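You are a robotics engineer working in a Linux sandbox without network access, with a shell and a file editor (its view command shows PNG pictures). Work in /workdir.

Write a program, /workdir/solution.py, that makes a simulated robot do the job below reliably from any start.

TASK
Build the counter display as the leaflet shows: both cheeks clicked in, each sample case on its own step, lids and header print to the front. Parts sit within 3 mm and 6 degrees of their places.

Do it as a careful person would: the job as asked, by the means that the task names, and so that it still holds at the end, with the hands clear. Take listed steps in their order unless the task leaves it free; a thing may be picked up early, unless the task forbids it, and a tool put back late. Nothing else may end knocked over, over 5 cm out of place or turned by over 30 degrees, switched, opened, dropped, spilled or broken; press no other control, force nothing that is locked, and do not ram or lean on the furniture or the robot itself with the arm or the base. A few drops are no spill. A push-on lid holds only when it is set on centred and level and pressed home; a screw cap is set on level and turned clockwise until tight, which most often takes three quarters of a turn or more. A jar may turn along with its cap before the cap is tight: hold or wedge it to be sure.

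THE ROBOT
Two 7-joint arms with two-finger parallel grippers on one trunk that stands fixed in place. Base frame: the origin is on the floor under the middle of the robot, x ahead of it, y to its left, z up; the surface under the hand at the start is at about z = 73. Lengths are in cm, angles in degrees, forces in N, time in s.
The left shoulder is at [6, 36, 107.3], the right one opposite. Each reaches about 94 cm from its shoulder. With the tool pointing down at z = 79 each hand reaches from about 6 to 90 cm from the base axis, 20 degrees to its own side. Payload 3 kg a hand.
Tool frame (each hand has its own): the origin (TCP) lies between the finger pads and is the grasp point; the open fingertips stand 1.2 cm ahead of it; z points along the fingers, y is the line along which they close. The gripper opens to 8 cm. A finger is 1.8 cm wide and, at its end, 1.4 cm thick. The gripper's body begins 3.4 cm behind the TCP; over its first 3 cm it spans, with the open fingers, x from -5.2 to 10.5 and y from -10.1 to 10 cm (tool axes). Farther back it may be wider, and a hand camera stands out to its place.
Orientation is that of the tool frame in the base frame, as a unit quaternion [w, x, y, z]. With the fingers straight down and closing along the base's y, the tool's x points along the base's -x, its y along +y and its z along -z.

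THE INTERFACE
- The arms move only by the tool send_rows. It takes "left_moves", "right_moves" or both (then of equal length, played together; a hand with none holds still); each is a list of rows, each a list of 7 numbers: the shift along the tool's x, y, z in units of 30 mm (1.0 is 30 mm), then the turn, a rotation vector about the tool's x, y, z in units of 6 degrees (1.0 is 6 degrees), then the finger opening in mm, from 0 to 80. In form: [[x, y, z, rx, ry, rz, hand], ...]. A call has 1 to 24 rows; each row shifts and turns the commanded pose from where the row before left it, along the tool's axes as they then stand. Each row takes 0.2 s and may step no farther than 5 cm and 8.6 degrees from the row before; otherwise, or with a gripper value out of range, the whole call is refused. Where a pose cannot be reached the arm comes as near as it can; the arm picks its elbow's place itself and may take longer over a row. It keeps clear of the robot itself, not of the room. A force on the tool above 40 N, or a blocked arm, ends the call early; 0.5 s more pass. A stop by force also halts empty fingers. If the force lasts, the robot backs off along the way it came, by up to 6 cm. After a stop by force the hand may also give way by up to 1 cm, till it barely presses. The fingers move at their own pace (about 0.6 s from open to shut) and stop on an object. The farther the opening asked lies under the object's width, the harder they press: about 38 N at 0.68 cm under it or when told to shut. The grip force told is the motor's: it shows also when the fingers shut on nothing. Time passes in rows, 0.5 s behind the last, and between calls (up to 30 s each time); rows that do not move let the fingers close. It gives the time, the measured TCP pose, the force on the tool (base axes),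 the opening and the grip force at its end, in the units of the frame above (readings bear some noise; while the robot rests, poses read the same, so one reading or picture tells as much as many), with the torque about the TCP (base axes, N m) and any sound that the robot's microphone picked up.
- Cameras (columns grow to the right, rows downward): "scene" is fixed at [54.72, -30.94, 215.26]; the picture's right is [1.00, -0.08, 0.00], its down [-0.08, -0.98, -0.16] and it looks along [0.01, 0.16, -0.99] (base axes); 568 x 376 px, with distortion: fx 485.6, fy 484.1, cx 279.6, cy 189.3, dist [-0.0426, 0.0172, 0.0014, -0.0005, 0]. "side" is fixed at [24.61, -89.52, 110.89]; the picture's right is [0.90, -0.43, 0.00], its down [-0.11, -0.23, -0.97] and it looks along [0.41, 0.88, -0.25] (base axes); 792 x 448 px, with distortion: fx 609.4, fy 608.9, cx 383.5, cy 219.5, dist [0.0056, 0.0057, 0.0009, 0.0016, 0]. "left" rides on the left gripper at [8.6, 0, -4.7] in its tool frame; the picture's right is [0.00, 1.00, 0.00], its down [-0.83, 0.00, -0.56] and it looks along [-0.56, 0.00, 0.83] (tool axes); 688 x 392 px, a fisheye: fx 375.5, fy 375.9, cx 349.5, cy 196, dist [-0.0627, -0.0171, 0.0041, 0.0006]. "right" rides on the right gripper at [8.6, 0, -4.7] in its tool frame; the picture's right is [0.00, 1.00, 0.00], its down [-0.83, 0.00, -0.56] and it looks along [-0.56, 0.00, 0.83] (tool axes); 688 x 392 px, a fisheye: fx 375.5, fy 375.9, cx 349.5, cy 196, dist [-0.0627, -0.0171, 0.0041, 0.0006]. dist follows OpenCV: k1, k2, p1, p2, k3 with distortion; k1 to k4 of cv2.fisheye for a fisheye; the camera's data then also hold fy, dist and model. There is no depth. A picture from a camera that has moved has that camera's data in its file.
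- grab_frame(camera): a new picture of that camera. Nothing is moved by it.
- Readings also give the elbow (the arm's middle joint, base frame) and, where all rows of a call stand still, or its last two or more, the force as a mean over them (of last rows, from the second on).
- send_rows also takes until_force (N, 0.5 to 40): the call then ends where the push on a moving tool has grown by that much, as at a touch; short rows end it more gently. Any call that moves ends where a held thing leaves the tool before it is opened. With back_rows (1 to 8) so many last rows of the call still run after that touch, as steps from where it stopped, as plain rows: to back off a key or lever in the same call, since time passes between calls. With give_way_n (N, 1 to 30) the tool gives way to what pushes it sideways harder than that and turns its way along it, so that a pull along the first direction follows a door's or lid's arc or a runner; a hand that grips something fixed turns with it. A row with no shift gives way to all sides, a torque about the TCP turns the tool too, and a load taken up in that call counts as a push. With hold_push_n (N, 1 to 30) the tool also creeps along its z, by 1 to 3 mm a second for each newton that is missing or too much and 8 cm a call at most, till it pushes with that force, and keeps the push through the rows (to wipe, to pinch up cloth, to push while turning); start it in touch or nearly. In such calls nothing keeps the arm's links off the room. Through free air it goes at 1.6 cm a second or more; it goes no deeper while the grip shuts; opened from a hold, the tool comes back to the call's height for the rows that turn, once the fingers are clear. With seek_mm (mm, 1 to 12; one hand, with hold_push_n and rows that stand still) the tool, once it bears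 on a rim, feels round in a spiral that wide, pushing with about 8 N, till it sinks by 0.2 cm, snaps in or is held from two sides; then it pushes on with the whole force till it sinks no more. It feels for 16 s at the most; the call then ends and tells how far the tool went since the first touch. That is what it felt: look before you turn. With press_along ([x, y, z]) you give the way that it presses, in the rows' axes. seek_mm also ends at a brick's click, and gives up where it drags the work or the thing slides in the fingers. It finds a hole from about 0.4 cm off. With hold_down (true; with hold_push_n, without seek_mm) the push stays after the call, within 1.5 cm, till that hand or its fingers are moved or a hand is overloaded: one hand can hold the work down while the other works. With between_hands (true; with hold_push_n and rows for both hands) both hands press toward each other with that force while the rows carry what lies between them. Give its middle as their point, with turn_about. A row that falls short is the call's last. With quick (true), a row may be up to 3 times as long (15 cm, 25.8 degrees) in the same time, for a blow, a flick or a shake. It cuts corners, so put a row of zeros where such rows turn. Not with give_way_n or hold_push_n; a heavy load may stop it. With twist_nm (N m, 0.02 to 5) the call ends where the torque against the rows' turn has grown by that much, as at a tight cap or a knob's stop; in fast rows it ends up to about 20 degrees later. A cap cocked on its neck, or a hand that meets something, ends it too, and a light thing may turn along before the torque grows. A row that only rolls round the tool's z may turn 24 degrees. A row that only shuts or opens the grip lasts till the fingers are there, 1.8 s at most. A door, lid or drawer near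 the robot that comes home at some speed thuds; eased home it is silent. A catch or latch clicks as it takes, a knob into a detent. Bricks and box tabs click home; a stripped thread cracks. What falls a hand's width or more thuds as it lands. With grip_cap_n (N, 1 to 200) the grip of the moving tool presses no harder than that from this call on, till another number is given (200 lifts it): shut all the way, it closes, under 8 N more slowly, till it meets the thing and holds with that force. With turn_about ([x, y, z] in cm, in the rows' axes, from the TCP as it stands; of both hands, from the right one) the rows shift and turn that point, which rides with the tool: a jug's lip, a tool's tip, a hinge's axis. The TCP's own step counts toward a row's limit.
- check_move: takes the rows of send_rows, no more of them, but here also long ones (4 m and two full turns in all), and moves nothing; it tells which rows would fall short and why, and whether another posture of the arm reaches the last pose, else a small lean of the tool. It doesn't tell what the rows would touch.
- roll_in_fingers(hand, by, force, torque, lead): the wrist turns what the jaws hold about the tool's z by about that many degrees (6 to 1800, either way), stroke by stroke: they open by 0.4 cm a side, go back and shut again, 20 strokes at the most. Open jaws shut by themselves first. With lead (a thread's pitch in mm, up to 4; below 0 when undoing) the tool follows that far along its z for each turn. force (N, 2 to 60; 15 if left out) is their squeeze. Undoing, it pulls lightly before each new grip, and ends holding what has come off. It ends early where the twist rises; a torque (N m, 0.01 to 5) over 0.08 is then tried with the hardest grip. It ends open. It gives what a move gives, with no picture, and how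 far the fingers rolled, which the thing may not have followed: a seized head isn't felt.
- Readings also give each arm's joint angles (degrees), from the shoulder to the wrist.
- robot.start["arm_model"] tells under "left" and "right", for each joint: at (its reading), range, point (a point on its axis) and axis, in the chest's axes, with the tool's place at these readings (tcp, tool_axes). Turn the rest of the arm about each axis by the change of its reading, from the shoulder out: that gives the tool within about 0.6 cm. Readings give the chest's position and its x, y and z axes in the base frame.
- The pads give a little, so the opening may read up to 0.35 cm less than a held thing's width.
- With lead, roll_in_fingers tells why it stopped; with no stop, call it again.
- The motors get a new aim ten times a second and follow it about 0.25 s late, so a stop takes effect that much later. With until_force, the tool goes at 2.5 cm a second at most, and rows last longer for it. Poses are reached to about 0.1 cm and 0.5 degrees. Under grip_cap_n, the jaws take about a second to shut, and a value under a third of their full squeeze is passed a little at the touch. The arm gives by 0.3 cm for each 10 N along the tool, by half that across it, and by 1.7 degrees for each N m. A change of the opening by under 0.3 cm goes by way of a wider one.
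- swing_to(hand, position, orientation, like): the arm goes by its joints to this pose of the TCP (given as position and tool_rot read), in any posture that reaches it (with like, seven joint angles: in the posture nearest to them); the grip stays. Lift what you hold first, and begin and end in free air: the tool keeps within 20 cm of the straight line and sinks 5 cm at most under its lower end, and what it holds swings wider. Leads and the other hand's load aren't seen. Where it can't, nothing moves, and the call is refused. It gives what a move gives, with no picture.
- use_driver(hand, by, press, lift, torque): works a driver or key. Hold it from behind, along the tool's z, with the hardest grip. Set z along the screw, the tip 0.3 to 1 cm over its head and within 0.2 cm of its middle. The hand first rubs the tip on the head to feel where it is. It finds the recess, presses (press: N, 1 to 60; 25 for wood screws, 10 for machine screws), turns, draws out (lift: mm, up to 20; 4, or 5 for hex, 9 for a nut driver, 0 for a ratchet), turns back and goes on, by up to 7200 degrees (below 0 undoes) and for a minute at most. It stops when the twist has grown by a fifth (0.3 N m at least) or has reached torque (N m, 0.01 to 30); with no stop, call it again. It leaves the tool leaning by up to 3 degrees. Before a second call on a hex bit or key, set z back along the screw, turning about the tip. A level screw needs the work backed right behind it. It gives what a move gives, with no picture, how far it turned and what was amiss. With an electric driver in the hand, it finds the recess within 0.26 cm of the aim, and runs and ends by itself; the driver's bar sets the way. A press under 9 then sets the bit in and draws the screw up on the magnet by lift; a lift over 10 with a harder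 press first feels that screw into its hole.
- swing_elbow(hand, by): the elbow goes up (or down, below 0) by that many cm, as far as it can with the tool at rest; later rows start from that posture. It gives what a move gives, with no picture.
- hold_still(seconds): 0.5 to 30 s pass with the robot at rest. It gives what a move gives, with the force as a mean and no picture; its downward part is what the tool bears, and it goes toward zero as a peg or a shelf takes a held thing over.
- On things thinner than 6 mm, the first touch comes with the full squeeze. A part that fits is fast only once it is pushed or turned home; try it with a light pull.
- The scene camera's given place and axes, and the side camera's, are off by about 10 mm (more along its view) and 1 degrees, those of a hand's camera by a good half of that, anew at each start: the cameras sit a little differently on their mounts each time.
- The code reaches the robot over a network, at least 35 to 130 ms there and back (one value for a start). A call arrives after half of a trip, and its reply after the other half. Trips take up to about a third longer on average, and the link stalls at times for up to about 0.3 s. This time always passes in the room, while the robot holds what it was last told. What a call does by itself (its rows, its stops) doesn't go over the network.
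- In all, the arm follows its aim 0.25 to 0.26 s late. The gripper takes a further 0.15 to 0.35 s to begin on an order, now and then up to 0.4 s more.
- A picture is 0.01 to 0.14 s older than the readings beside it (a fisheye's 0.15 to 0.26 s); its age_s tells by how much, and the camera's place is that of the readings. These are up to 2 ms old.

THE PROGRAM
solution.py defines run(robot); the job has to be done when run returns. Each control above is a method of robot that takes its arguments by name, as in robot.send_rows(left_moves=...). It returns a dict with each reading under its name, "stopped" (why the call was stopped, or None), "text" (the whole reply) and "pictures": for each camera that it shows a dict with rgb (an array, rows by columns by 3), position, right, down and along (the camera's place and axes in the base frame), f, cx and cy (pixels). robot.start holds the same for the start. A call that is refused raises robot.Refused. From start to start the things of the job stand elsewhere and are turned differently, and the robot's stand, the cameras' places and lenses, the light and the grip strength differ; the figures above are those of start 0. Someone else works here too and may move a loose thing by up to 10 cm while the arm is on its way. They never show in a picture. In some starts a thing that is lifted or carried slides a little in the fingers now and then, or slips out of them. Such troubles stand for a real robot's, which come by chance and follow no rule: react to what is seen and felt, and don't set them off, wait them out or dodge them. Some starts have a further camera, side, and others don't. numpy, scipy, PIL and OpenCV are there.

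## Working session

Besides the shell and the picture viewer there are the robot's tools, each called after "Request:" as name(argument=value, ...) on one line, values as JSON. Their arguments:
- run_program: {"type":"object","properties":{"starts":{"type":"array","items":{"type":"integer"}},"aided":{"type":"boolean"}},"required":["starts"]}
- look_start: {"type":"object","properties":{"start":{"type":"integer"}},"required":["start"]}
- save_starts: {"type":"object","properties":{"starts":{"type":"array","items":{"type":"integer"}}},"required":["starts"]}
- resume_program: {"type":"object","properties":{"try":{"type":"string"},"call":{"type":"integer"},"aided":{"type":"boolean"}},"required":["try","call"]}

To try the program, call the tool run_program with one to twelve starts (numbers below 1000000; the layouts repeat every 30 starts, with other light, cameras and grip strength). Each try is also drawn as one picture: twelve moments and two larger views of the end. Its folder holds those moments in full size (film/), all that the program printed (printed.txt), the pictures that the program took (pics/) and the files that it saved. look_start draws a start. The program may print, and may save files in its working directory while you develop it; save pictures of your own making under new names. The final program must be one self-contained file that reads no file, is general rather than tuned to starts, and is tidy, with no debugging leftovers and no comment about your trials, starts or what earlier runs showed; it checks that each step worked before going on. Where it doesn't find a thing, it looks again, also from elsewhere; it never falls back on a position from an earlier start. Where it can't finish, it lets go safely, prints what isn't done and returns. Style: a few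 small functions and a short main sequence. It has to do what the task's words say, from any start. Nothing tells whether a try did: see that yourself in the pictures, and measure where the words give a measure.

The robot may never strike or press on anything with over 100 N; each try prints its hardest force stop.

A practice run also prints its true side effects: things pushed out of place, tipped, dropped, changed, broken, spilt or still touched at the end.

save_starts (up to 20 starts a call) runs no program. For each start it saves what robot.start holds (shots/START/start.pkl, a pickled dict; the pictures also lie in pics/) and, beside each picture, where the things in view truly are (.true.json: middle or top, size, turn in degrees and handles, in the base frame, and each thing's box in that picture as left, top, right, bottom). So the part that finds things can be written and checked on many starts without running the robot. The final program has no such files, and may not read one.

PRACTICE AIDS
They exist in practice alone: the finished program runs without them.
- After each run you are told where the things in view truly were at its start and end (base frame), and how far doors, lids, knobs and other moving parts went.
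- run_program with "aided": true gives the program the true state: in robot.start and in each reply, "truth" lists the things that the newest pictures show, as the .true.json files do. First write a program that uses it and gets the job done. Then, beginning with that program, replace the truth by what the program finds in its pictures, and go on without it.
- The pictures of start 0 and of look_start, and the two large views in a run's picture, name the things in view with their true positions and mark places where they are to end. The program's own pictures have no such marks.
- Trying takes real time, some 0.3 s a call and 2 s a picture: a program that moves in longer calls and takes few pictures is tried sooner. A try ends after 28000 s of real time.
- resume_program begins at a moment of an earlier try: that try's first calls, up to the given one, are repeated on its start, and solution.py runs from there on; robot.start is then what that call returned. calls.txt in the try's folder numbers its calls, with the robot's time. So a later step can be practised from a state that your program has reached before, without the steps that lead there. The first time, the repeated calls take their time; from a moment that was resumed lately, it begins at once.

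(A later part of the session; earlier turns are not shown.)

```bash
cd /workdir; ls; wc -l src/*; cat src/a_geometry.py src/b_vision.py
```

```text
P4.pkl
build.sh
cal006.pkl
dev.py
exp1.py
exp2.py
geo.py
h1.py
lg.sh
lib0.py
lv.py
main.py
mont.py
old
pics
runs
shots
show.py
solution.py
src
start0
t1.py
t10.py
t11.py
t12.py
t13.py
t14.py
t15.py
t16.py
t17.py
t2.py
t3.py
t4.py
t5.py
t6.py
t7.py
t8.py
t9.py
tdev.py
v
vis.py
  215 src/a_geometry.py
  213 src/b_vision.py
   72 src/c_find.py
  147 src/d_arms.py
  121 src/e_survey.py
  248 src/f_job.py
   86 src/z_dev.py
 1102 total
"""Builds the counter display: two cheeks, five lips, five sample cases, the header card.

Lengths are in cm, angles in degrees, poses are 4x4 matrices.  Every part has its origin in the
middle of its bottom face, z up and x through its thickness; the foot's x points to the back of the
display.  Parts are found by fitting their outlines to the pictures of the hand cameras.  One hand
carries a part, and the other hand's camera checks how it lies in the fingers before it goes in.
"""
import collections
import contextlib
import functools
import itertools
import math

import cv2
import numpy as np
from numpy.linalg import inv, norm
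from scipy.optimize import least_squares
from scipy.spatial.transform import Rotation


BOARD = 74.2               # height of the kit board on the table
PARK = (45, 42, 110)       # where the left hand is out of the way; the right one opposite


class Trouble(Exception):
    """A step did not work."""


class OutOfReach(Trouble):
    """An arm fell short of a pose."""


# ---------------------------------------------------------------- poses

def pose(xyz=(0, 0, 0), rot=(0, 0, 0)):
    T = np.eye(4)
    T[:3, :3] = Rotation.from_rotvec(rot, degrees=True).as_matrix()
    T[:3, 3] = xyz
    return T


def six(T):
    """Shift and rotation vector of a pose."""
    return np.r_[T[:3, 3], Rotation.from_matrix(T[:3, :3]).as_rotvec(degrees=True)]


def apply(T, points):
    return np.asarray(points) @ T[:3, :3].T + T[:3, 3]


def up(T, height):
    return pose((0, 0, height)) @ T


def turn(yaw):
    return pose(rot=(0, 0, yaw))


def heading(T):
    return math.degrees(math.atan2(-T[0, 1], T[1, 1]))


def upright(T):
    return pose(T[:3, 3], (0, 0, heading(T)))


def tool(xyz, yaw=0, lean=0):
    """A hand pointing down, its camera facing yaw, its wrist leaning to the camera's side."""
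    return pose(xyz, (0, 0, yaw)) @ pose(rot=(0, 180 - lean, 0))


def steps(A, B, length, angle=7.5):
    """Poses from A (left out) to B; the heading turns without passing 180 degrees."""
    yaw = heading(B) - heading(A)
    rest = six(inv(A) @ turn(-yaw) @ B)[3:]
    shift = B[:3, 3] - A[:3, 3]
    count = max(1, math.ceil(norm(shift) / length), math.ceil((abs(yaw) + norm(rest)) / angle))
    return [pose(A[:3, 3] + shift * s, (0, 0, yaw * s)) @ pose(-A[:3, 3]) @ A @ pose(rot=rest * s)
            for s in np.arange(1, count + 1) / count]


# ---------------------------------------------------------------- shapes

def prism(profile, x0, x1):
    """Bounding planes of a convex, counter-clockwise (y, z) profile drawn out along x."""
    a = np.array(profile, float)
    side = np.roll(a, -1, 0) - a
    ny, nz = (np.c_[side[:, 1], -side[:, 0]] / norm(side, axis=1)[:, None]).T
    return np.vstack([np.c_[0 * ny, ny, nz, ny * a[:, 0] + nz * a[:, 1]],
                      [1, 0, 0, max(x0, x1)], [-1, 0, 0, -min(x0, x1)]])


def rims(profile, x0, x1):
    """The edges of such a prism."""
    edges = []
    for a, b in zip(profile, profile[1:] + profile[:1]):
        edges += [((x0, *a), (x1, *a))] + [((x, *a), (x, *b)) for x in (x0, x1)]
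    return edges


def rectangle(y0, y1, z0, z1):
    return [(min(y0, y1), z0), (max(y0, y1), z0), (max(y0, y1), z1), (min(y0, y1), z1)]


def box(x0, x1, *rest):
    return prism(rectangle(*rest), x0, x1)


class Shape:
    """Convex solids, and points with directions along the edges that show in pictures."""

    def __init__(self, solids, edges, gap=0.4, creased=False):
        self.solids, self.creased = np.array(solids), creased
        points, ways = [], []
        for a, b in np.array(edges, float):
            length = norm(b - a)
            marks = np.linspace(0.3, length - 0.3, int((length - 0.6) / gap) + 2) if length > 0.9 else [length / 2]
            points += [a + (b - a) * m / length for m in marks]
            ways += [(b - a) / length] * len(marks)
        self.points, self.ways = np.array(points), np.array(ways)
        low, high = np.min(edges, (0, 1)), np.max(edges, (0, 1))
        self.middle, self.size = (low + high) / 2, high - low

    def showing(self, eye):
        """Which edge points stand out, seen from the eye: the silhouette, or all that face the eye."""
        shown = ~hidden(eye, self.points, self.solids)
        return shown if self.creased else shown & ~hidden(2 * self.points - eye, self.points, self.solids)


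def boxes(*sizes, gap=0.4):
    edges = [edge for size in sizes for edge in rims(rectangle(*size[2:]), *size[:2])]
    return Shape([box(*size) for size in sizes], edges, gap)


def cheek_shape(side):
    """A cheek, its y toward the front of the display; the lips' rails are on its inner face."""
    rails = [box(-side * 0.4, -side * 0.8, y - 0.5, y + 0.5, 6.3 - y / 2, 9.3 - y / 2) for y in range(10, -10, -4)]
    rails.append(box(-side * 0.4, -side * 0.8, -10.5, -9.5, 9.3, 14.8))
    profile = [(-10.63, 0), (10.63, 0), (10.63, 5.57), (-10.63, 15.8)]
    return Shape([prism(profile, -0.4, 0.4), *rails], rims(profile, -0.4, 0.4), creased=True)


def case_shape():
    """A case without its low, bevelled lid, whose frame would be taken for the bottom edge."""
    profile = rectangle(-6.17, 6.17, 0, 7.93)
    return Shape([prism(profile, -0.95, 1.2)], [(a, b) for a, b in rims(profile, -0.95, 1.2) if a[2] or b[2]])


def foot_shape():
    xs, zs = (-10.6, -6.6, -2.6, 1.4, 5.4, 10.6), (1.8, 3.8, 5.8, 7.8, 9.8)
    solids = [box(-11.6, 11.6, -8.8, 8.8, 0, 0.6)] + [box(x, 10.6, -6.55, 6.55, 0, z) for x, z in zip(xs, zs)]
    edges = [((x, -6.55, z), (x, 6.55, z)) for i, z in enumerate(zs) for x in xs[i:i + 2]][1:]
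    for s in (1, -1):
        solids += [box(-11.6, 11.6, s * 7.65, s * 8.8, 0, 1.8), box(s * 10.78, s * 11.6, -8.8, 8.8, 0, 1.8)]
        edges += [((s * 11.58, -8.8, 1.8), (s * 11.58, 8.8, 1.8)), ((-11.6, s * 8.8, 1.8), (11.6, s * 8.8, 1.8)),
                  ((-10.78, s * 7.65, 1.8), (10.78, s * 7.65, 1.8))]
        edges += [((xs[i], s * 6.55, z), (xs[i + 1], s * 6.55, z)) for i, z in enumerate(zs)]
        edges += [((x, s * 6.55, z - 2), (x, s * 6.55, z)) for x, z in zip(xs[1:], zs[1:])]
    return Shape(solids, edges, creased=True)


@functools.lru_cache(None)
def hand_shape(width):
    """Body, rear block, camera, wrist and fingers in the tool frame."""
    fingers = [size for w, s in ((width / 2, 1), (-width / 2, -1))
               for size in ((-0.9, 0.9, w, w + s * 1.45, -1.1, 1.2), (-1.1, 1.1, w, w + s * 2.6, -3.4, -1.1))]
    return boxes((-1.9, 1.9, -10.2, 10.2, -10.8, -3.4), (-5.2, -1.9, -1.7, 1.7, -8, -4.4),
                 (1.9, 10.8, -1.5, 1.5, -8, -4.9), (-4.4, 4.4, -4.4, 4.4, -26, -10.8), *fingers, gap=1.2)


FOOT = foot_shape()
LIP = boxes((-0.15, 0.15, -6.55, 6.55, 0, 3.8))
CASE = case_shape()
HEADER = boxes((-0.15, 0.15, -6.55, 6.55, 0, 15.2))


class Part:
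    """A thing with a pose of its own, or one given relative to the hand or part that holds it."""

    def __init__(self, name, shape, local=None):
        self.name, self.shape, self.local = name, shape, local
        self.kind, self.base, self.camera = name.split()[-1], None, None

    @property
    def pose(self):
        return self.local if self.base is None else self.base.pose @ self.local

    def put(self, T, base=None):
        self.base, self.local = base, T if base is None else inv(base.pose) @ T


def hidden(eye, points, solids):
    """Which points lie behind one of the solids, seen from the eye."""
    way = eye - points
    start = points + way * (0.06 / norm(way, axis=1))[:, None]
    room = solids[:, :, 3:] - 0.002 - solids[:, :, :3] @ start.T
    rate = solids[:, :, :3] @ way.T
    t = room / np.where(abs(rate) < 1e-9, 1e-9, rate)
    return (np.where(rate <= -1e-9, t, 0).max(1).clip(0) < np.where(rate > -1e-9, t, 1).min(1).clip(None, 1)).any(0)


def outside(points, solids):
    """About how far each point lies outside the solids; below 0 inside."""
    return (solids[:, :, :3] @ points.T - solids[:, :, 3:]).max(1).min(0)


def clearance(shape, T, parts):
    """About how near a shape at that pose comes to the parts."""
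    nearest = 5.0
    for part in parts:
        M, other = inv(part.pose) @ T, part.shape
        if norm(apply(M, shape.middle) - other.middle) < (norm(shape.size) + norm(other.size)) / 2 + nearest:
            nearest = min(nearest, outside(apply(M, shape.points), other.solids).min(),
                          outside(apply(inv(M), other.points), shape.solids).min())
    return nearest


# ---------------------------------------------------------------- pictures

MOUNT = pose((8.6, 0, -4.7), (0, -34.2, 0)) @ pose(rot=(0, 0, 90))     # hand camera in the tool frame


class Camera:
    """How a hand camera really sits, relative to the place that it reports."""

    def __init__(self):
        self.local = np.eye(4)


class View:
    """A picture of a hand camera."""

    def __init__(self, picture, camera, width):
        self.lens, self.camera = picture, camera
        self.rgb = picture["rgb"].astype(np.float32)
        axes = np.array([picture["right"], picture["down"], picture["along"]]).T
        self.reported = pose(picture["position"], Rotation.from_matrix(axes).as_rotvec(degrees=True))
        self.tool = self.reported @ inv(MOUNT)
        self.fingers = np.array([box(-x, x, s * (width / 2 - 0.15), s * (width / 2 + y), z0, z1) for s in (1, -1)
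                                 for x, y, z0, z1 in ((1.2, 1.7, -1.3, 1.5), (1.4, 2.9, -5, -0.5))])

    @property
    def pose(self):
        return self.reported @ self.camera.local

    def pixels(self, points):
        """Pixel places of points given in the camera's frame."""
        lens, k = self.lens, self.lens["dist"]
        r = np.hypot(points[..., 0], points[..., 1]) + 1e-9
        a = np.minimum(np.arctan2(r, points[..., 2]), 1.5)
        a2 = a * a
        scale = a * (1 + a2 * (k[0] + a2 * (k[1] + a2 * (k[2] + a2 * k[3])))) / r
        return np.stack([lens["f"] * points[..., 0] * scale + lens["cx"],
                         lens["fy"] * points[..., 1] * scale + lens["cy"]], -1)

    def project(self, points):
        return self.pixels(apply(inv(self.pose), points))

    def shows(self, uv):
        height, width = self.rgb.shape[:2]
        u, v = uv[..., 0], uv[..., 1]
        return ((u > 5) & (u < width - 6) & (v > 5) & (v < height - 6)
                & (np.hypot(u - self.lens["cx"], v - self.lens["cy"]) < 0.92 * self.lens["f"]))

    def sees(self, points, parts):
        """Which of these points are in the picture and not behind the fingers or the parts."""
        seen = self.shows(self.project(points))
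        for T, solids in [(self.tool, self.fingers)] + [(p.pose, p.shape.solids) for p in parts if p.camera is not self.camera]:
            back = inv(T)
            seen[seen] = ~hidden(apply(back, self.pose[:3, 3]), apply(back, points[seen]), solids)
        return seen

    def outline(self, shape, T, parts):
        """The visible edge points of a shape: own coordinates, pixels, normals in the picture."""
        seen = self.sees(apply(T, shape.points), parts) & shape.showing(apply(inv(T), self.pose[:3, 3]))
        points, ways = shape.points[seen], shape.ways[seen]
        uv = self.project(apply(T, points))
        run = self.project(apply(T, points + 0.02 * ways)) - uv
        length = norm(run, axis=1)
        keep = length > 0.04
        return points[keep], uv[keep], run[keep, ::-1] * (-1, 1) / length[keep, None]


def sample(image, uv):
    grid = uv.reshape(len(uv), -1, 2).astype(np.float32)
    values = cv2.remap(image, grid[..., 0], grid[..., 1], cv2.INTER_CUBIC, borderMode=cv2.BORDER_REPLICATE)
    return values.reshape(uv.shape[:-1] + image.shape[2:])


def edge_profiles(view, uv, normals, reach):
    """Edge strength across each outline point, and the offsets at which it is taken."""
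    across = np.arange(-reach - 1.5, reach + 1.6, 0.5)
    along = normals[:, ::-1] * (1, -1)
    grid = (uv[:, None, None] + across[:, None, None] * normals[:, None, None]
            + np.arange(-3, 4)[:, None] * along[:, None, None])
    colour = sample(view.rgb, grid).mean(2)
    return norm(colour[:, 4:] - colour[:, :-4], axis=2) / 12 ** 0.5, across[2:-2]


def nearest_edges(view, uv, normals, reach):
    """For each outline point the offset of the likeliest edge, and a weight (0 for none)."""
    strength, offsets = edge_profiles(view, uv, normals, reach)
    a, b, c, offsets = strength[:, :-2], strength[:, 1:-1], strength[:, 2:], offsets[1:-1]
    score = np.where((b >= a) & (b > c) & (b > 1.5), np.minimum(b, 12) ** 0.5 * np.exp(-(offsets / reach) ** 2), 0)
    best = np.arange(len(uv)), score.argmax(1)
    a, b, c = a[best], b[best], c[best]
    found = score[best] > 0
    return (found * (offsets[best[1]] + 0.25 * (a - c) / np.minimum(a - 2 * b + c, -1e-6)),
            found * np.minimum(b / 6, 1))


def match_edges(views, parts, free, reach):
    """Pairs the outline points of the parts that depend on a free pose with edges in the views."""
    matches = []
    for view, part in itertools.product(views, parts):
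        if part in free or part.base in free:
            points, uv, normals = view.outline(part.shape, part.pose, parts)
            if len(points):
                offsets, weights = nearest_edges(view, uv, normals, reach)
                matches.append((view, part, points, uv + offsets[:, None] * normals, normals, weights))
    return matches


def fit(views, parts, free, reaches=(6, 4, 2.5, 2)):
    """Moves the free parts and cameras, each with six sigmas of its own, onto the pictures' edges."""
    columns = {thing: slice(6 * i, 6 * i + 6) for i, thing in enumerate(free)}
    first = {thing: thing.local for thing in free}
    prior = np.concatenate([np.array(sigmas, float) for sigmas in free.values()]) ** -2.0
    change = np.zeros(len(prior))

    def slopes(points, gradient):
        return np.c_[gradient, np.radians(np.cross(points, gradient))]

    for reach in reaches:
        matches = match_edges(views, parts, free, reach)
        for _ in range(4):
            normal, pull = np.diag(prior), prior * change
            for view, part, points, targets, normals, weights in matches:
                M = inv(view.pose) @ part.pose
                seen = apply(M, points)
                across = ((view.pixels(seen + np.eye(4, 3)[:, None] * 1e-3) - targets) * normals).sum(2)
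                miss, gradient = across[3], (across[:3] - across[3]).T / 1e-3
                J = np.zeros((len(points), len(prior)))
                if view.camera in free:
                    J[:, columns[view.camera]] = -slopes(seen, gradient)
                if part in free:
                    J[:, columns[part]] = slopes(points, gradient @ M[:3, :3])
                if part.base in free:
                    J[:, columns[part.base]] = slopes(apply(part.local, points), gradient @ (M @ inv(part.local))[:3, :3])
                weighted = J.T * weights / (1 + (4 * miss / reach) ** 2) / 4
                normal += weighted @ J
                pull += weighted @ miss
            change -= np.linalg.solve(normal, pull)
            for thing, column in columns.items():
                thing.local = first[thing] @ pose(change[column][:3], change[column][3:])


def support(views, parts, part):
    """The share of the visible outline of a part, and of what it bears, that lies on edges in the pictures."""
    hits = [np.zeros(10)]
    for view, piece in itertools.product(views, [part] + [other for other in parts if other.base is part]):
        _, uv, normals = view.outline(piece.shape, piece.pose, parts)
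        if len(uv):
            offsets, weights = nearest_edges(view, uv, normals, 2)
            hits.append((abs(offsets) < 1.3) * np.minimum(2 * weights, 1))
    return float(np.concatenate(hits).mean())


def edge_maps(view, slack):
    """For eight directions, how clear an edge lies within slack pixels of each pixel."""
    smooth = cv2.GaussianBlur(np.sqrt(view.rgb + 5), (0, 0), 1)
    gx, gy = (cv2.Sobel(smooth, cv2.CV_32F, *d) / 8 for d in ((1, 0), (0, 1)))
    maps = []
    for angle in np.arange(8) * np.pi / 8:
        c, s = math.cos(angle), math.sin(angle)
        edge = (norm(gx * c + gy * s, axis=2) - 1.5 * norm(gx * s - gy * c, axis=2)).clip(0, 0.3) / 0.3
        edge = cv2.GaussianBlur(cv2.dilate(edge, np.ones((slack, slack))), (0, 0), 0.3 * slack + 0.5)
        maps.append(edge - 0.7 * cv2.blur(edge, (8 * slack + 9,) * 2))
    return np.array(maps)


def search(views, parts, part, spans, steps, slack):
    """Puts a part at that pose on a grid around its present one whose outline is best seen."""
    axes = [np.arange(-(span // step), span // step + 1) * step if span else [0] for span, step in zip(spans, steps)]
    shifts = np.array(list(itertools.product(*axes[:3])), float)
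    turns = [pose(part.shape.middle, rot) @ pose(-part.shape.middle) for rot in itertools.product(*axes[3:])]
    scores, parts = np.zeros((len(turns), len(shifts))), [other for other in parts if other is not part]
    for view in views:
        maps = edge_maps(view, slack)
        seen = np.flatnonzero(part.shape.showing(apply(inv(part.pose), view.pose[:3, 3]))
                              & view.sees(apply(part.pose, part.shape.points), parts))
        if len(seen) == 0:
            continue
        seen = seen[::len(seen) // 120 + 1]
        M = inv(view.pose) @ part.pose
        for score, T in zip(scores, turns):
            points = apply(M @ T, part.shape.points[seen])
            run = view.pixels(apply(M @ T, part.shape.points[seen] + 0.02 * part.shape.ways[seen])) - view.pixels(points)
            direction = np.rint(np.arctan2(run[:, 0], -run[:, 1]) * 8 / np.pi).astype(int) % 8
            uv = view.pixels((points + (shifts @ M[:3, :3].T)[:, None]).astype(np.float32))
            shown = view.shows(uv)
            u, v = np.moveaxis(np.rint(uv * shown[..., None]).astype(int), -1, 0)
            score += (maps[direction, v, u] * shown).sum(1)
    best_turn, best_shift = np.unravel_index(scores.argmax(), scores.shape)
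    part.local = part.local @ pose(shifts[best_shift]) @ turns[best_turn]


def sharpness(views, parts, part):
    """How strong the edges right under a part's outline are, from 0 to 1."""
    strengths = [np.zeros(10)]
    for view in views:
        _, uv, normals = view.outline(part.shape, part.pose, parts)
        if len(uv):
            strengths.append(edge_profiles(view, uv, normals, 0.5)[0].max(1))
    return np.sqrt(np.concatenate(strengths).clip(0, 25) / 25).mean()


def track(views, parts, part, sigmas, spans, steps, slack=1):
    """Fits a part where it is believed to be, unless a search finds a better pose.  Returns the support."""
    believed = part.local
    fit(views, parts, {part: sigmas}, (4, 3, 2))
    near, to_beat = part.local, sharpness(views, parts, part) + 0.015
    part.local = believed
    search(views, parts, part, spans, steps, slack)
    fit(views, parts, {part: sigmas}, (3, 2, 2))
    if sharpness(views, parts, part) < to_beat:
        part.local = near
    return support(views, parts, part)
```

```bash
cd /workdir; cat src/c_find.py src/d_arms.py src/e_survey.py
```

```text
# ---------------------------------------------------------------- telling parts by colour and print

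HUES = {"red": (355, 14), "yellow": (48, 14), "green": (135, 32), "blue": (220, 20), "orange": (22, 12)}
CELL = 0.2


def likeness(rgb, colour):
    """How much each pixel of a plan view looks like a part of that colour."""
    if colour == "clear":                                      # the cut edge of a clear lip shines
        grey = rgb.mean(2) + 5
        ridge = grey / cv2.morphologyEx(grey, cv2.MORPH_OPEN, np.ones((5, 5))) - 1
        return cv2.GaussianBlur(ridge / 0.3, (0, 0), 0.7).clip(0, 1)
    matt = cv2.morphologyEx(rgb.clip(0, 255), cv2.MORPH_OPEN, np.ones((5, 5)))
    hue, saturation, value = cv2.split(cv2.cvtColor(matt, cv2.COLOR_RGB2HSV))
    if colour == "black":
        return ((70 - value) / 30).clip(0, 1) * ((30 - saturation * value) / 12).clip(0, 1)
    middle, width = HUES[colour]
    return ((2 - abs((hue - middle + 180) % 360 - 180) / width / 0.75).clip(0, 1)
            * ((saturation * value / (value + 10) - 0.3) / 0.2).clip(0, 1))


def find_tops(views, frame, side, colour, size, known):
    """Poses on one side of a frame at which the views agree on the top of a box of that colour, best first."""
    x, y = np.meshgrid(np.arange(-32, 20, CELL), side * 28 + np.arange(-24, 24, CELL), indexing="ij")
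    points = apply(frame, np.stack([x, y, np.full_like(x, size[2])], -1))
    coarse = points[::4, ::4]
    carved, count = np.ones(x.shape, np.float32), np.zeros(x.shape)
    for view in views:
        seen = view.sees(coarse.reshape(-1, 3), known).reshape(coarse.shape[:2])
        seen = cv2.resize(seen.astype(np.float32), x.shape[::-1]) > 0.9
        carved[seen] = np.minimum(carved, likeness(sample(view.rgb, view.project(points)), colour))[seen]
        count += seen
    carved *= count >= 2
    marks = np.arange(-45, 46) * CELL
    yaws, scores = np.arange(-90, 90, 3), []
    for yaw in np.radians(yaws):
        beyond = np.maximum(abs(marks[:, None] * np.cos(yaw) + marks * np.sin(yaw)) - size[0] / 2,
                            abs(marks * np.cos(yaw) - marks[:, None] * np.sin(yaw)) - size[1] / 2)
        inner, ring = (0.5 - beyond / CELL).clip(0, 1), (beyond > 0.3) & (beyond < 0.9)
        scores.append(cv2.filter2D(carved, -1, inner / inner.sum() - ring / ring.sum()))
    best, yaw = np.max(scores, 0), yaws[np.argmax(scores, 0)]
    while best.max() > 0.4:
        at = np.unravel_index(best.argmax(), best.shape)
        T = pose((x[at], y[at], 0), (0, 0, yaw[at]))
        yield frame @ T
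        near = abs(apply(inv(T), np.stack([x, y, 0 * x], -1)))
        best[(near[..., 0] < size[0] + 1.5) & (near[..., 1] < size[1])] = 0


def face_picture(view, part, parts, heights):
    """The face of a part that is turned to the camera, spread flat: colours, what is seen, and where."""
    toward = np.sign(apply(inv(part.pose), view.pose[:3, 3])[0])
    across, z = np.meshgrid(np.arange(-5.2, 5.2, 0.05), np.arange(*heights, 0.05))
    points = apply(part.pose, np.stack([0 * z + toward * abs(part.shape.points[:, 0]).max(), toward * across, z], -1))
    seen = cv2.erode(view.sees(points.reshape(-1, 3), parts).reshape(z.shape).astype(np.uint8), np.ones((13, 13))) > 0
    return sample(view.rgb, view.project(points)), seen, across, z


def print_contrast(view, part, parts):
    """How much busier a face is where a lid or header has its lettering; None if too little is seen."""
    rgb, seen, across, z = face_picture(view, part, parts, (2, 5.8) if part.shape is CASE else (4, 14))
    grey = np.sqrt(rgb.clip(0).max(2) + 10)
    detail = abs(cv2.GaussianBlur(grey, (0, 0), 1.2) - cv2.GaussianBlur(grey, (0, 0), 4))
    if part.shape is CASE:
        lettered = [abs(across - column) < 0.55 for column in (-3.3, -1.2, 2.6)]
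        blank = [abs(across - column) < 0.3 for column in (-4.7, 0.3, 4.2)]
    else:
        lettered, blank = [z > 9], [z < 6.5]
    levels = [[detail[zone & seen].mean() for zone in zones if (zone & seen).sum() > 250] for zones in (lettered, blank)]
    return np.median(levels[0]) / np.median(levels[1]) if all(levels) else None


# ---------------------------------------------------------------- arms

class Arm(Part):
    """A hand: its measured pose, the pose that it is told to hold, its camera and its load."""

    def __init__(self, robot, name, side):
        super().__init__(name, None)
        self.robot, self.side, self.camera = robot, side, Camera()
        self.load, self.snaps = None, 0
        self.read(robot.start)
        self.aim, self.opening = self.pose, 8.0

    def read(self, reply):
        w, x, y, z = reply[f"{self.name}_tool_rot"]
        self.local = pose(reply[f"{self.name}_position"], Rotation.from_quat((x, y, z, w)).as_rotvec(degrees=True))
        self.width = reply[f"{self.name}_width"]
        self.shape = hand_shape(round(self.width, 1))
        self.reply = reply
        self.snaps += "snap" in reply["text"]

    def reaches(self, T, spare=0.5):
        """Whether the wrist is within the arm's length, and the hand's turn within its range."""
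        wrist = T[:3, 3] - 20.7 * T[:3, 2] - (6, 36 * self.side, 107.3)
        along = wrist @ T[:3, 2]
        return (norm(wrist) > 28 and math.hypot(along, norm(wrist - along * T[:3, 2]) - 8.8) < 71.9 - spare
                and -125 < -self.side * heading(T) < 170)

    def send(self, poses, **options):
        """Plays the poses as rows.  Returns why the robot stopped early, or None."""
        for first in range(0, len(poses), 24):
            rows = []
            for T in poses[first:first + 24]:
                rows.append([*map(float, six(inv(self.aim) @ T) / (3, 3, 3, 6, 6, 6)), 10.0 * self.opening])
                self.aim = T
            self.read(self.robot.send_rows(**{f"{self.name}_moves": rows}, **options))
            stopped = self.reply["stopped"] or ("out of reach" if "out of reach" in self.reply["text"] else None)
            # Rows are relative, so an aim drawn toward the reading makes the next move take out the miss.
            miss = six(inv(self.aim) @ self.pose) * (1 if stopped else 0.6)
            self.aim = self.aim @ pose(miss[:3], miss[3:])
            self.check_load()
            if stopped:
                return stopped
        return None

    def check_load(self):
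        if self.load and self.width < 0.4 * self.load.shape.size[0]:
            part, self.load = self.load, None
            part.put(part.pose)
            raise Trouble(f"the {part.name} slipped out of the {self.name} hand")

    def go(self, goal, step=4.0):
        stopped = self.send(steps(self.aim, goal, step))
        if stopped == "out of reach" and norm(goal[:3, 3] - self.pose[:3, 3]) > 0.3:
            stopped = self.send(steps(self.aim, goal, step))
        if stopped == "out of reach" and norm(goal[:3, 3] - self.pose[:3, 3]) > 3:
            raise OutOfReach(f"the {self.name} hand does not reach far enough")
        if stopped and stopped != "out of reach":
            raise Trouble(f"the {self.name} hand was stopped: {stopped}")

    def settle(self, goal):
        """Comes down onto a pose in short moves, each of which takes out some of the last one's miss."""
        for height in (0.6, 0.3, 0):
            self.go(up(goal, height), 2.0)

    def feel(self, goal, force, step=0.3, angle=7.5):
        """Goes toward a pose until something pushes back with that force; tells whether it did."""
        stopped = self.send(steps(self.aim, goal, step, angle), until_force=force)
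        if stopped and "as was asked" not in stopped:
            raise Trouble(f"the {self.name} hand was stopped: {stopped}")
        return bool(stopped)

    def lower(self, depth, force, step=0.3):
        return self.feel(up(self.aim, -depth), force, step)

    def fingers(self, opening):
        self.opening = opening
        self.send([self.aim] * 4)

    def picture(self):
        self.read(self.robot.hold_still(seconds=0.5))
        self.check_load()
        return View(self.robot.grab_frame(camera=self.name)["pictures"][self.name], self.camera, self.width)


class Bench:
    """The two arms and all that is known to stand on the kit board."""

    def __init__(self, robot):
        self.arms = {side: Arm(robot, name, side) for name, side in (("left", 1), ("right", -1))}
        self.foot = Part("foot", FOOT, pose((62, 0, BOARD)))
        self.parts = [self.foot]

    def things(self):
        return self.parts + list(self.arms.values())

    def room(self, arm, T, sag=0.0):
        """How near a hand at that pose comes to the parts and the board, with its load hanging that much low."""
        others, bodies = [part for part in self.parts if part is not arm.load], [(arm.shape, T)]
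        if arm.load:
            bodies.append((arm.load.shape, up(T @ arm.load.local, -sag)))
        return min(min(clearance(shape, at, others), apply(at, shape.points)[:, 2].min() - BOARD - 1)
                   for shape, at in bodies)

    def route(self, arm, goal):
        """The corners of the lowest way to a pose that passes clear above everything."""
        start = arm.aim
        for sag, rise in itertools.product((2.2, 1, 0), np.arange(0, 36, 1.5)):
            level = min(start[2, 3], goal[2, 3]) + rise
            a, b = (up(T, max(0, level - T[2, 3])) for T in (start, goal))
            if (all(arm.reaches(T, 0) or np.allclose(T, end) for T, end in ((a, start), (b, goal)))
                    and all(self.room(arm, T, sag) > 1.2 for T in [a] + steps(a, b, 2, 10))):
                return [T for T, last in ((a, start), (b, a), (goal, b)) if not np.allclose(T, last, atol=1e-3)]
        raise OutOfReach(f"no clear way for the {arm.name} hand")

    def travel(self, arm, goal):
        """Goes to a pose; the other hand is parked first if it is in the way."""
        route, other = self.route(arm, goal), self.arms[-arm.side]
        passed = [T for a, b in zip([arm.aim] + route, route) for T in steps(a, b, 3, 15)]
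        if other.aim[1, 3] * other.side < PARK[1] - 1 and any(clearance(arm.shape, T, [other]) < 4.5 for T in passed):
            self.park(other)
        for corner in route:
            arm.go(corner)

    def park(self, arm):
        for corner in self.route(arm, tool(np.multiply(PARK, (1, arm.side, 1)))):
            arm.go(corner)

    def camera_poses(self, arm, target, distance, yaw, lean, shy):
        """Free poses at which a hand's camera points at a point, the nearest to the wish first."""
        changes = itertools.product((0, 3, 6, 10), (0, 15, -15, 30), (0, 10, -10, 20, -20, 30, 40))
        for farther, outward, lower in sorted(changes, key=lambda c: 3 * c[0] + abs(c[1]) + abs(c[2])):
            T = tool((0, 0, 0), yaw - arm.side * outward, lean + lower)
            T = pose(target - apply(T @ MOUNT, (0, 0, distance + farther))) @ T
            if (arm.reaches(T) and self.room(arm, T) > 2.5
                    and not (shy and clearance(arm.shape, T, [self.arms[-arm.side]]) < 4.9)):
                yield T

    def look(self, arm, frame, target, distance, yaw, lean, shy=False):
        """A picture of a point; the point and the yaw are given in a frame.  A shy hand keeps off the other."""
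        arm.opening = 8.0
        for T in itertools.islice(self.camera_poses(arm, apply(frame, target), distance, heading(frame) + yaw, lean, shy), 5):
            with contextlib.suppress(OutOfReach):
                self.travel(arm, T)
                return arm.picture()
        raise OutOfReach(f"the {arm.name} hand finds no place to look from")


# ---------------------------------------------------------------- surveying the kit

MOUNT_PLAY = (0.6, 0.6, 0.6, 0.7, 0.7, 0.7)        # sigmas of shifts and turns, as fit takes them
FOOT_PLAY = (0.3, 0.3, 0.001, 0.001, 0.001, 1)
STANDING = (0.4, 0.4, 0.02, 0.01, 1, 2)
IN_FINGERS = (0.03, 0.25, 0.25, 2, 0.2, 0.2)
SEATED = (0.05, 0.05, 0.2, 1, 0.5, 0.5)
ON_STEP = (0.3, 0.3, 0.01, 0.01, 0.01, 1)
# Looks of the left hand, mirrored for the right one: point on the board, distance, yaw, lean.
FOOT_LOOKS = (((-3, 0, 4), 30, 30, 10), ((-3, 0, 4), 27, 0, -15), ((0, 0, 4), 30, -50, 28),
              ((-2, 0, 4), 27, -90, 0), ((-4, 6, 4), 28, -90, -20))
SIDE_LOOKS = (((-4, 28, 4), 30, -10, -10), ((-12, 28, 4), 27, -90, -20), ((4, 28, 4), 27, -90, -20))
COLOURS = ("black", "red", "yellow", "green", "blue")          # the leaflet's order, from the front


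def tour(bench, arm, looks):
    return [bench.look(arm, bench.foot.pose, (x, arm.side * y, z), distance, arm.side * yaw, lean)
            for (x, y, z), distance, yaw, lean in looks]


def calibrate(bench, arm, views):
    """Finds how a hand's camera really sits, so that all its views agree on where the foot is."""
    foot, corners, sightings = bench.foot, np.array([(-10, 7, 2), (-10, -7, 2), (9, 7, 10), (9, -7, 10)]), []
    for view in views:
        ghost = Part("foot", FOOT, foot.pose)
        search([view], bench.parts[1:], ghost, (2.4, 2.4, 2.4, 0, 0, 0), (0.3, 0.3, 0.6, 1, 1, 1), 3)
        fit([view], [ghost] + bench.parts[1:], {ghost: (0.7, 0.7, 0.7, 1.5, 1.5, 2)}, (7, 5, 3, 2))
        sightings.append((view.reported, apply(inv(view.pose) @ ghost.pose, corners), support([view], [ghost], ghost) ** 2))

    def misses(x):
        mount, placed = pose(x[:3], x[3:6]), apply(foot.pose @ pose((*x[6:8], 0), (0, 0, x[8])), corners)
        return np.concatenate([weight * (apply(T @ mount, seen) - placed).ravel() / 0.15 for T, seen, weight in sightings]
                              + [x / (*MOUNT_PLAY, 2, 2, 3)])

    x = least_squares(misses, np.zeros(9), loss="soft_l1").x
    arm.camera.local, foot.local = pose(x[:3], x[3:6]), foot.pose @ pose((*x[6:8], 0), (0, 0, x[8]))
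    fit(views, bench.parts, {arm.camera: MOUNT_PLAY, foot: FOOT_PLAY}, (4, 3, 2, 2))
    if support(views, bench.parts, foot) < 0.7:
        raise Trouble("the foot was not found")


def survey_foot(bench):
    """Finds the foot and the cheeks beside it, and calibrates both cameras."""
    foot, views = bench.foot, []
    for side, arm in bench.arms.items():
        arm.go(tool((48, side * 22, 114), 0, -8))
    overview = [arm.picture() for arm in bench.arms.values()]
    search(overview, [], foot, (20, 20, 0, 0, 0, 24), (1, 1, 1, 1, 1, 4), 5)
    cheeks = [Part(f"{arm.name} cheek", cheek_shape(side), foot.pose @ pose((0, side * 16, 0), (0, 0, 90)))
              for side, arm in bench.arms.items()]
    for cheek in cheeks:
        search(overview, [foot], cheek, (5, 8, 0, 0, 0, 8), (0.5, 1, 1, 1, 1, 4), 5)
    bench.parts += cheeks
    for arm, first in zip(bench.arms.values(), overview):
        bench.park(bench.arms[-arm.side])
        own = tour(bench, arm, FOOT_LOOKS)
        calibrate(bench, arm, own + [first])
        views += own
    bench.park(bench.arms[-1])
    for cheek in cheeks:
        search(views, [foot], cheek, (1.2, 1.5, 0, 0, 0, 3), (0.15, 0.3, 1, 1, 1, 1), 3)
        fit(views, bench.parts, {cheek: STANDING}, (2.5, 2, 2))
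    fit(views, bench.parts, {foot: FOOT_PLAY, **{arm.camera: MOUNT_PLAY for arm in bench.arms.values()}},
        (2.5, 2, 2))
    return cheeks, overview


def survey_plates(bench, overview):
    """Finds the lips and the header on the left of the board."""
    views, frame = tour(bench, bench.arms[1], SIDE_LOOKS) + overview[:1], bench.foot.pose
    header = Part("header", HEADER, frame @ pose((0, 28, 0)))
    search(views + overview[1:], bench.parts, header, (18, 10, 0, 0, 0, 12), (0.6, 0.6, 1, 1, 1, 6), 5)
    search(views, bench.parts, header, (0.8, 0.8, 0, 0, 2, 4), (0.1, 0.2, 1, 1, 1, 1), 3)
    bench.parts.append(header)
    fit(views, bench.parts, {header: STANDING}, (2.5, 2, 2))
    tops = list(itertools.islice(find_tops(views, frame, 1, "clear", LIP.size, bench.parts), 5))
    lips = [Part("lip", LIP, T) for T in sorted(tops, key=lambda T: T[0, 3])]
    bench.parts += lips
    return lips, header


def survey_cases(bench, cases):
    """Finds these cases on the right of the board."""
    bench.parts = bench.parts + [case for case in cases if case not in bench.parts and case.local is not None]
    views = tour(bench, bench.arms[-1], SIDE_LOOKS)
    known = [part for part in bench.parts if part not in cases]
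    options = {case: [T for T in itertools.islice(find_tops(views, bench.foot.pose, -1, case.name.split()[0], (2.4, 12.3, 7.9),
                                                            known), 4) if clearance(CASE, T, known) > -0.3] for case in cases}
    for case in cases:
        if not options[case]:
            raise Trouble(f"the {case.name} was not found")
        case.put(options[case][0])
    bench.parts = known + cases
    for case in reversed(cases):
        case.put(max((refined(views, bench.parts, case, T) for T in options[case]), key=lambda found: found[0])[1])


def refined(views, parts, part, T):
    """The pose near T at which an upright part best fits the views, and how well."""
    part.put(T)
    search(views, parts, part, (1, 1, 0, 0, 0, 9), (0.15, 0.25, 1, 1, 1, 1.5), 3)
    fit(views, parts, {part: (0.4, 0.4, 0.02, 0.01, 0.01, 2)}, (3, 2, 2))
    return support(views, parts, part), part.pose


def read_face(bench, part):
    """Turns the pose of a case or the header so that its lettered face is its front."""
    arm = bench.arms[1 if apply(inv(bench.foot.pose), part.pose[:3, 3])[1] > 0 else -1]
    if abs(heading(part.pose)) > 90:
        part.put(part.pose @ turn(180))
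    height = part.shape.size[2]
    for lean in (0, -15):
        view = bench.look(arm, part.pose, (-1.2, 0, 0.65 * height), 10 + height, 0, lean)
        if track([view], bench.parts, part, STANDING, (1, 1, 0, 0, 0, 6), (0.1, 0.1, 1, 1, 1, 1.5)) < 0.4:
            raise Trouble(f"the {part.name} is no longer where it was")
        contrast = print_contrast(view, part, bench.parts)
        if contrast:
            return part.put(part.pose @ turn(180 * (contrast < 1.9)))
    raise Trouble(f"the face of the {part.name} cannot be seen")
```

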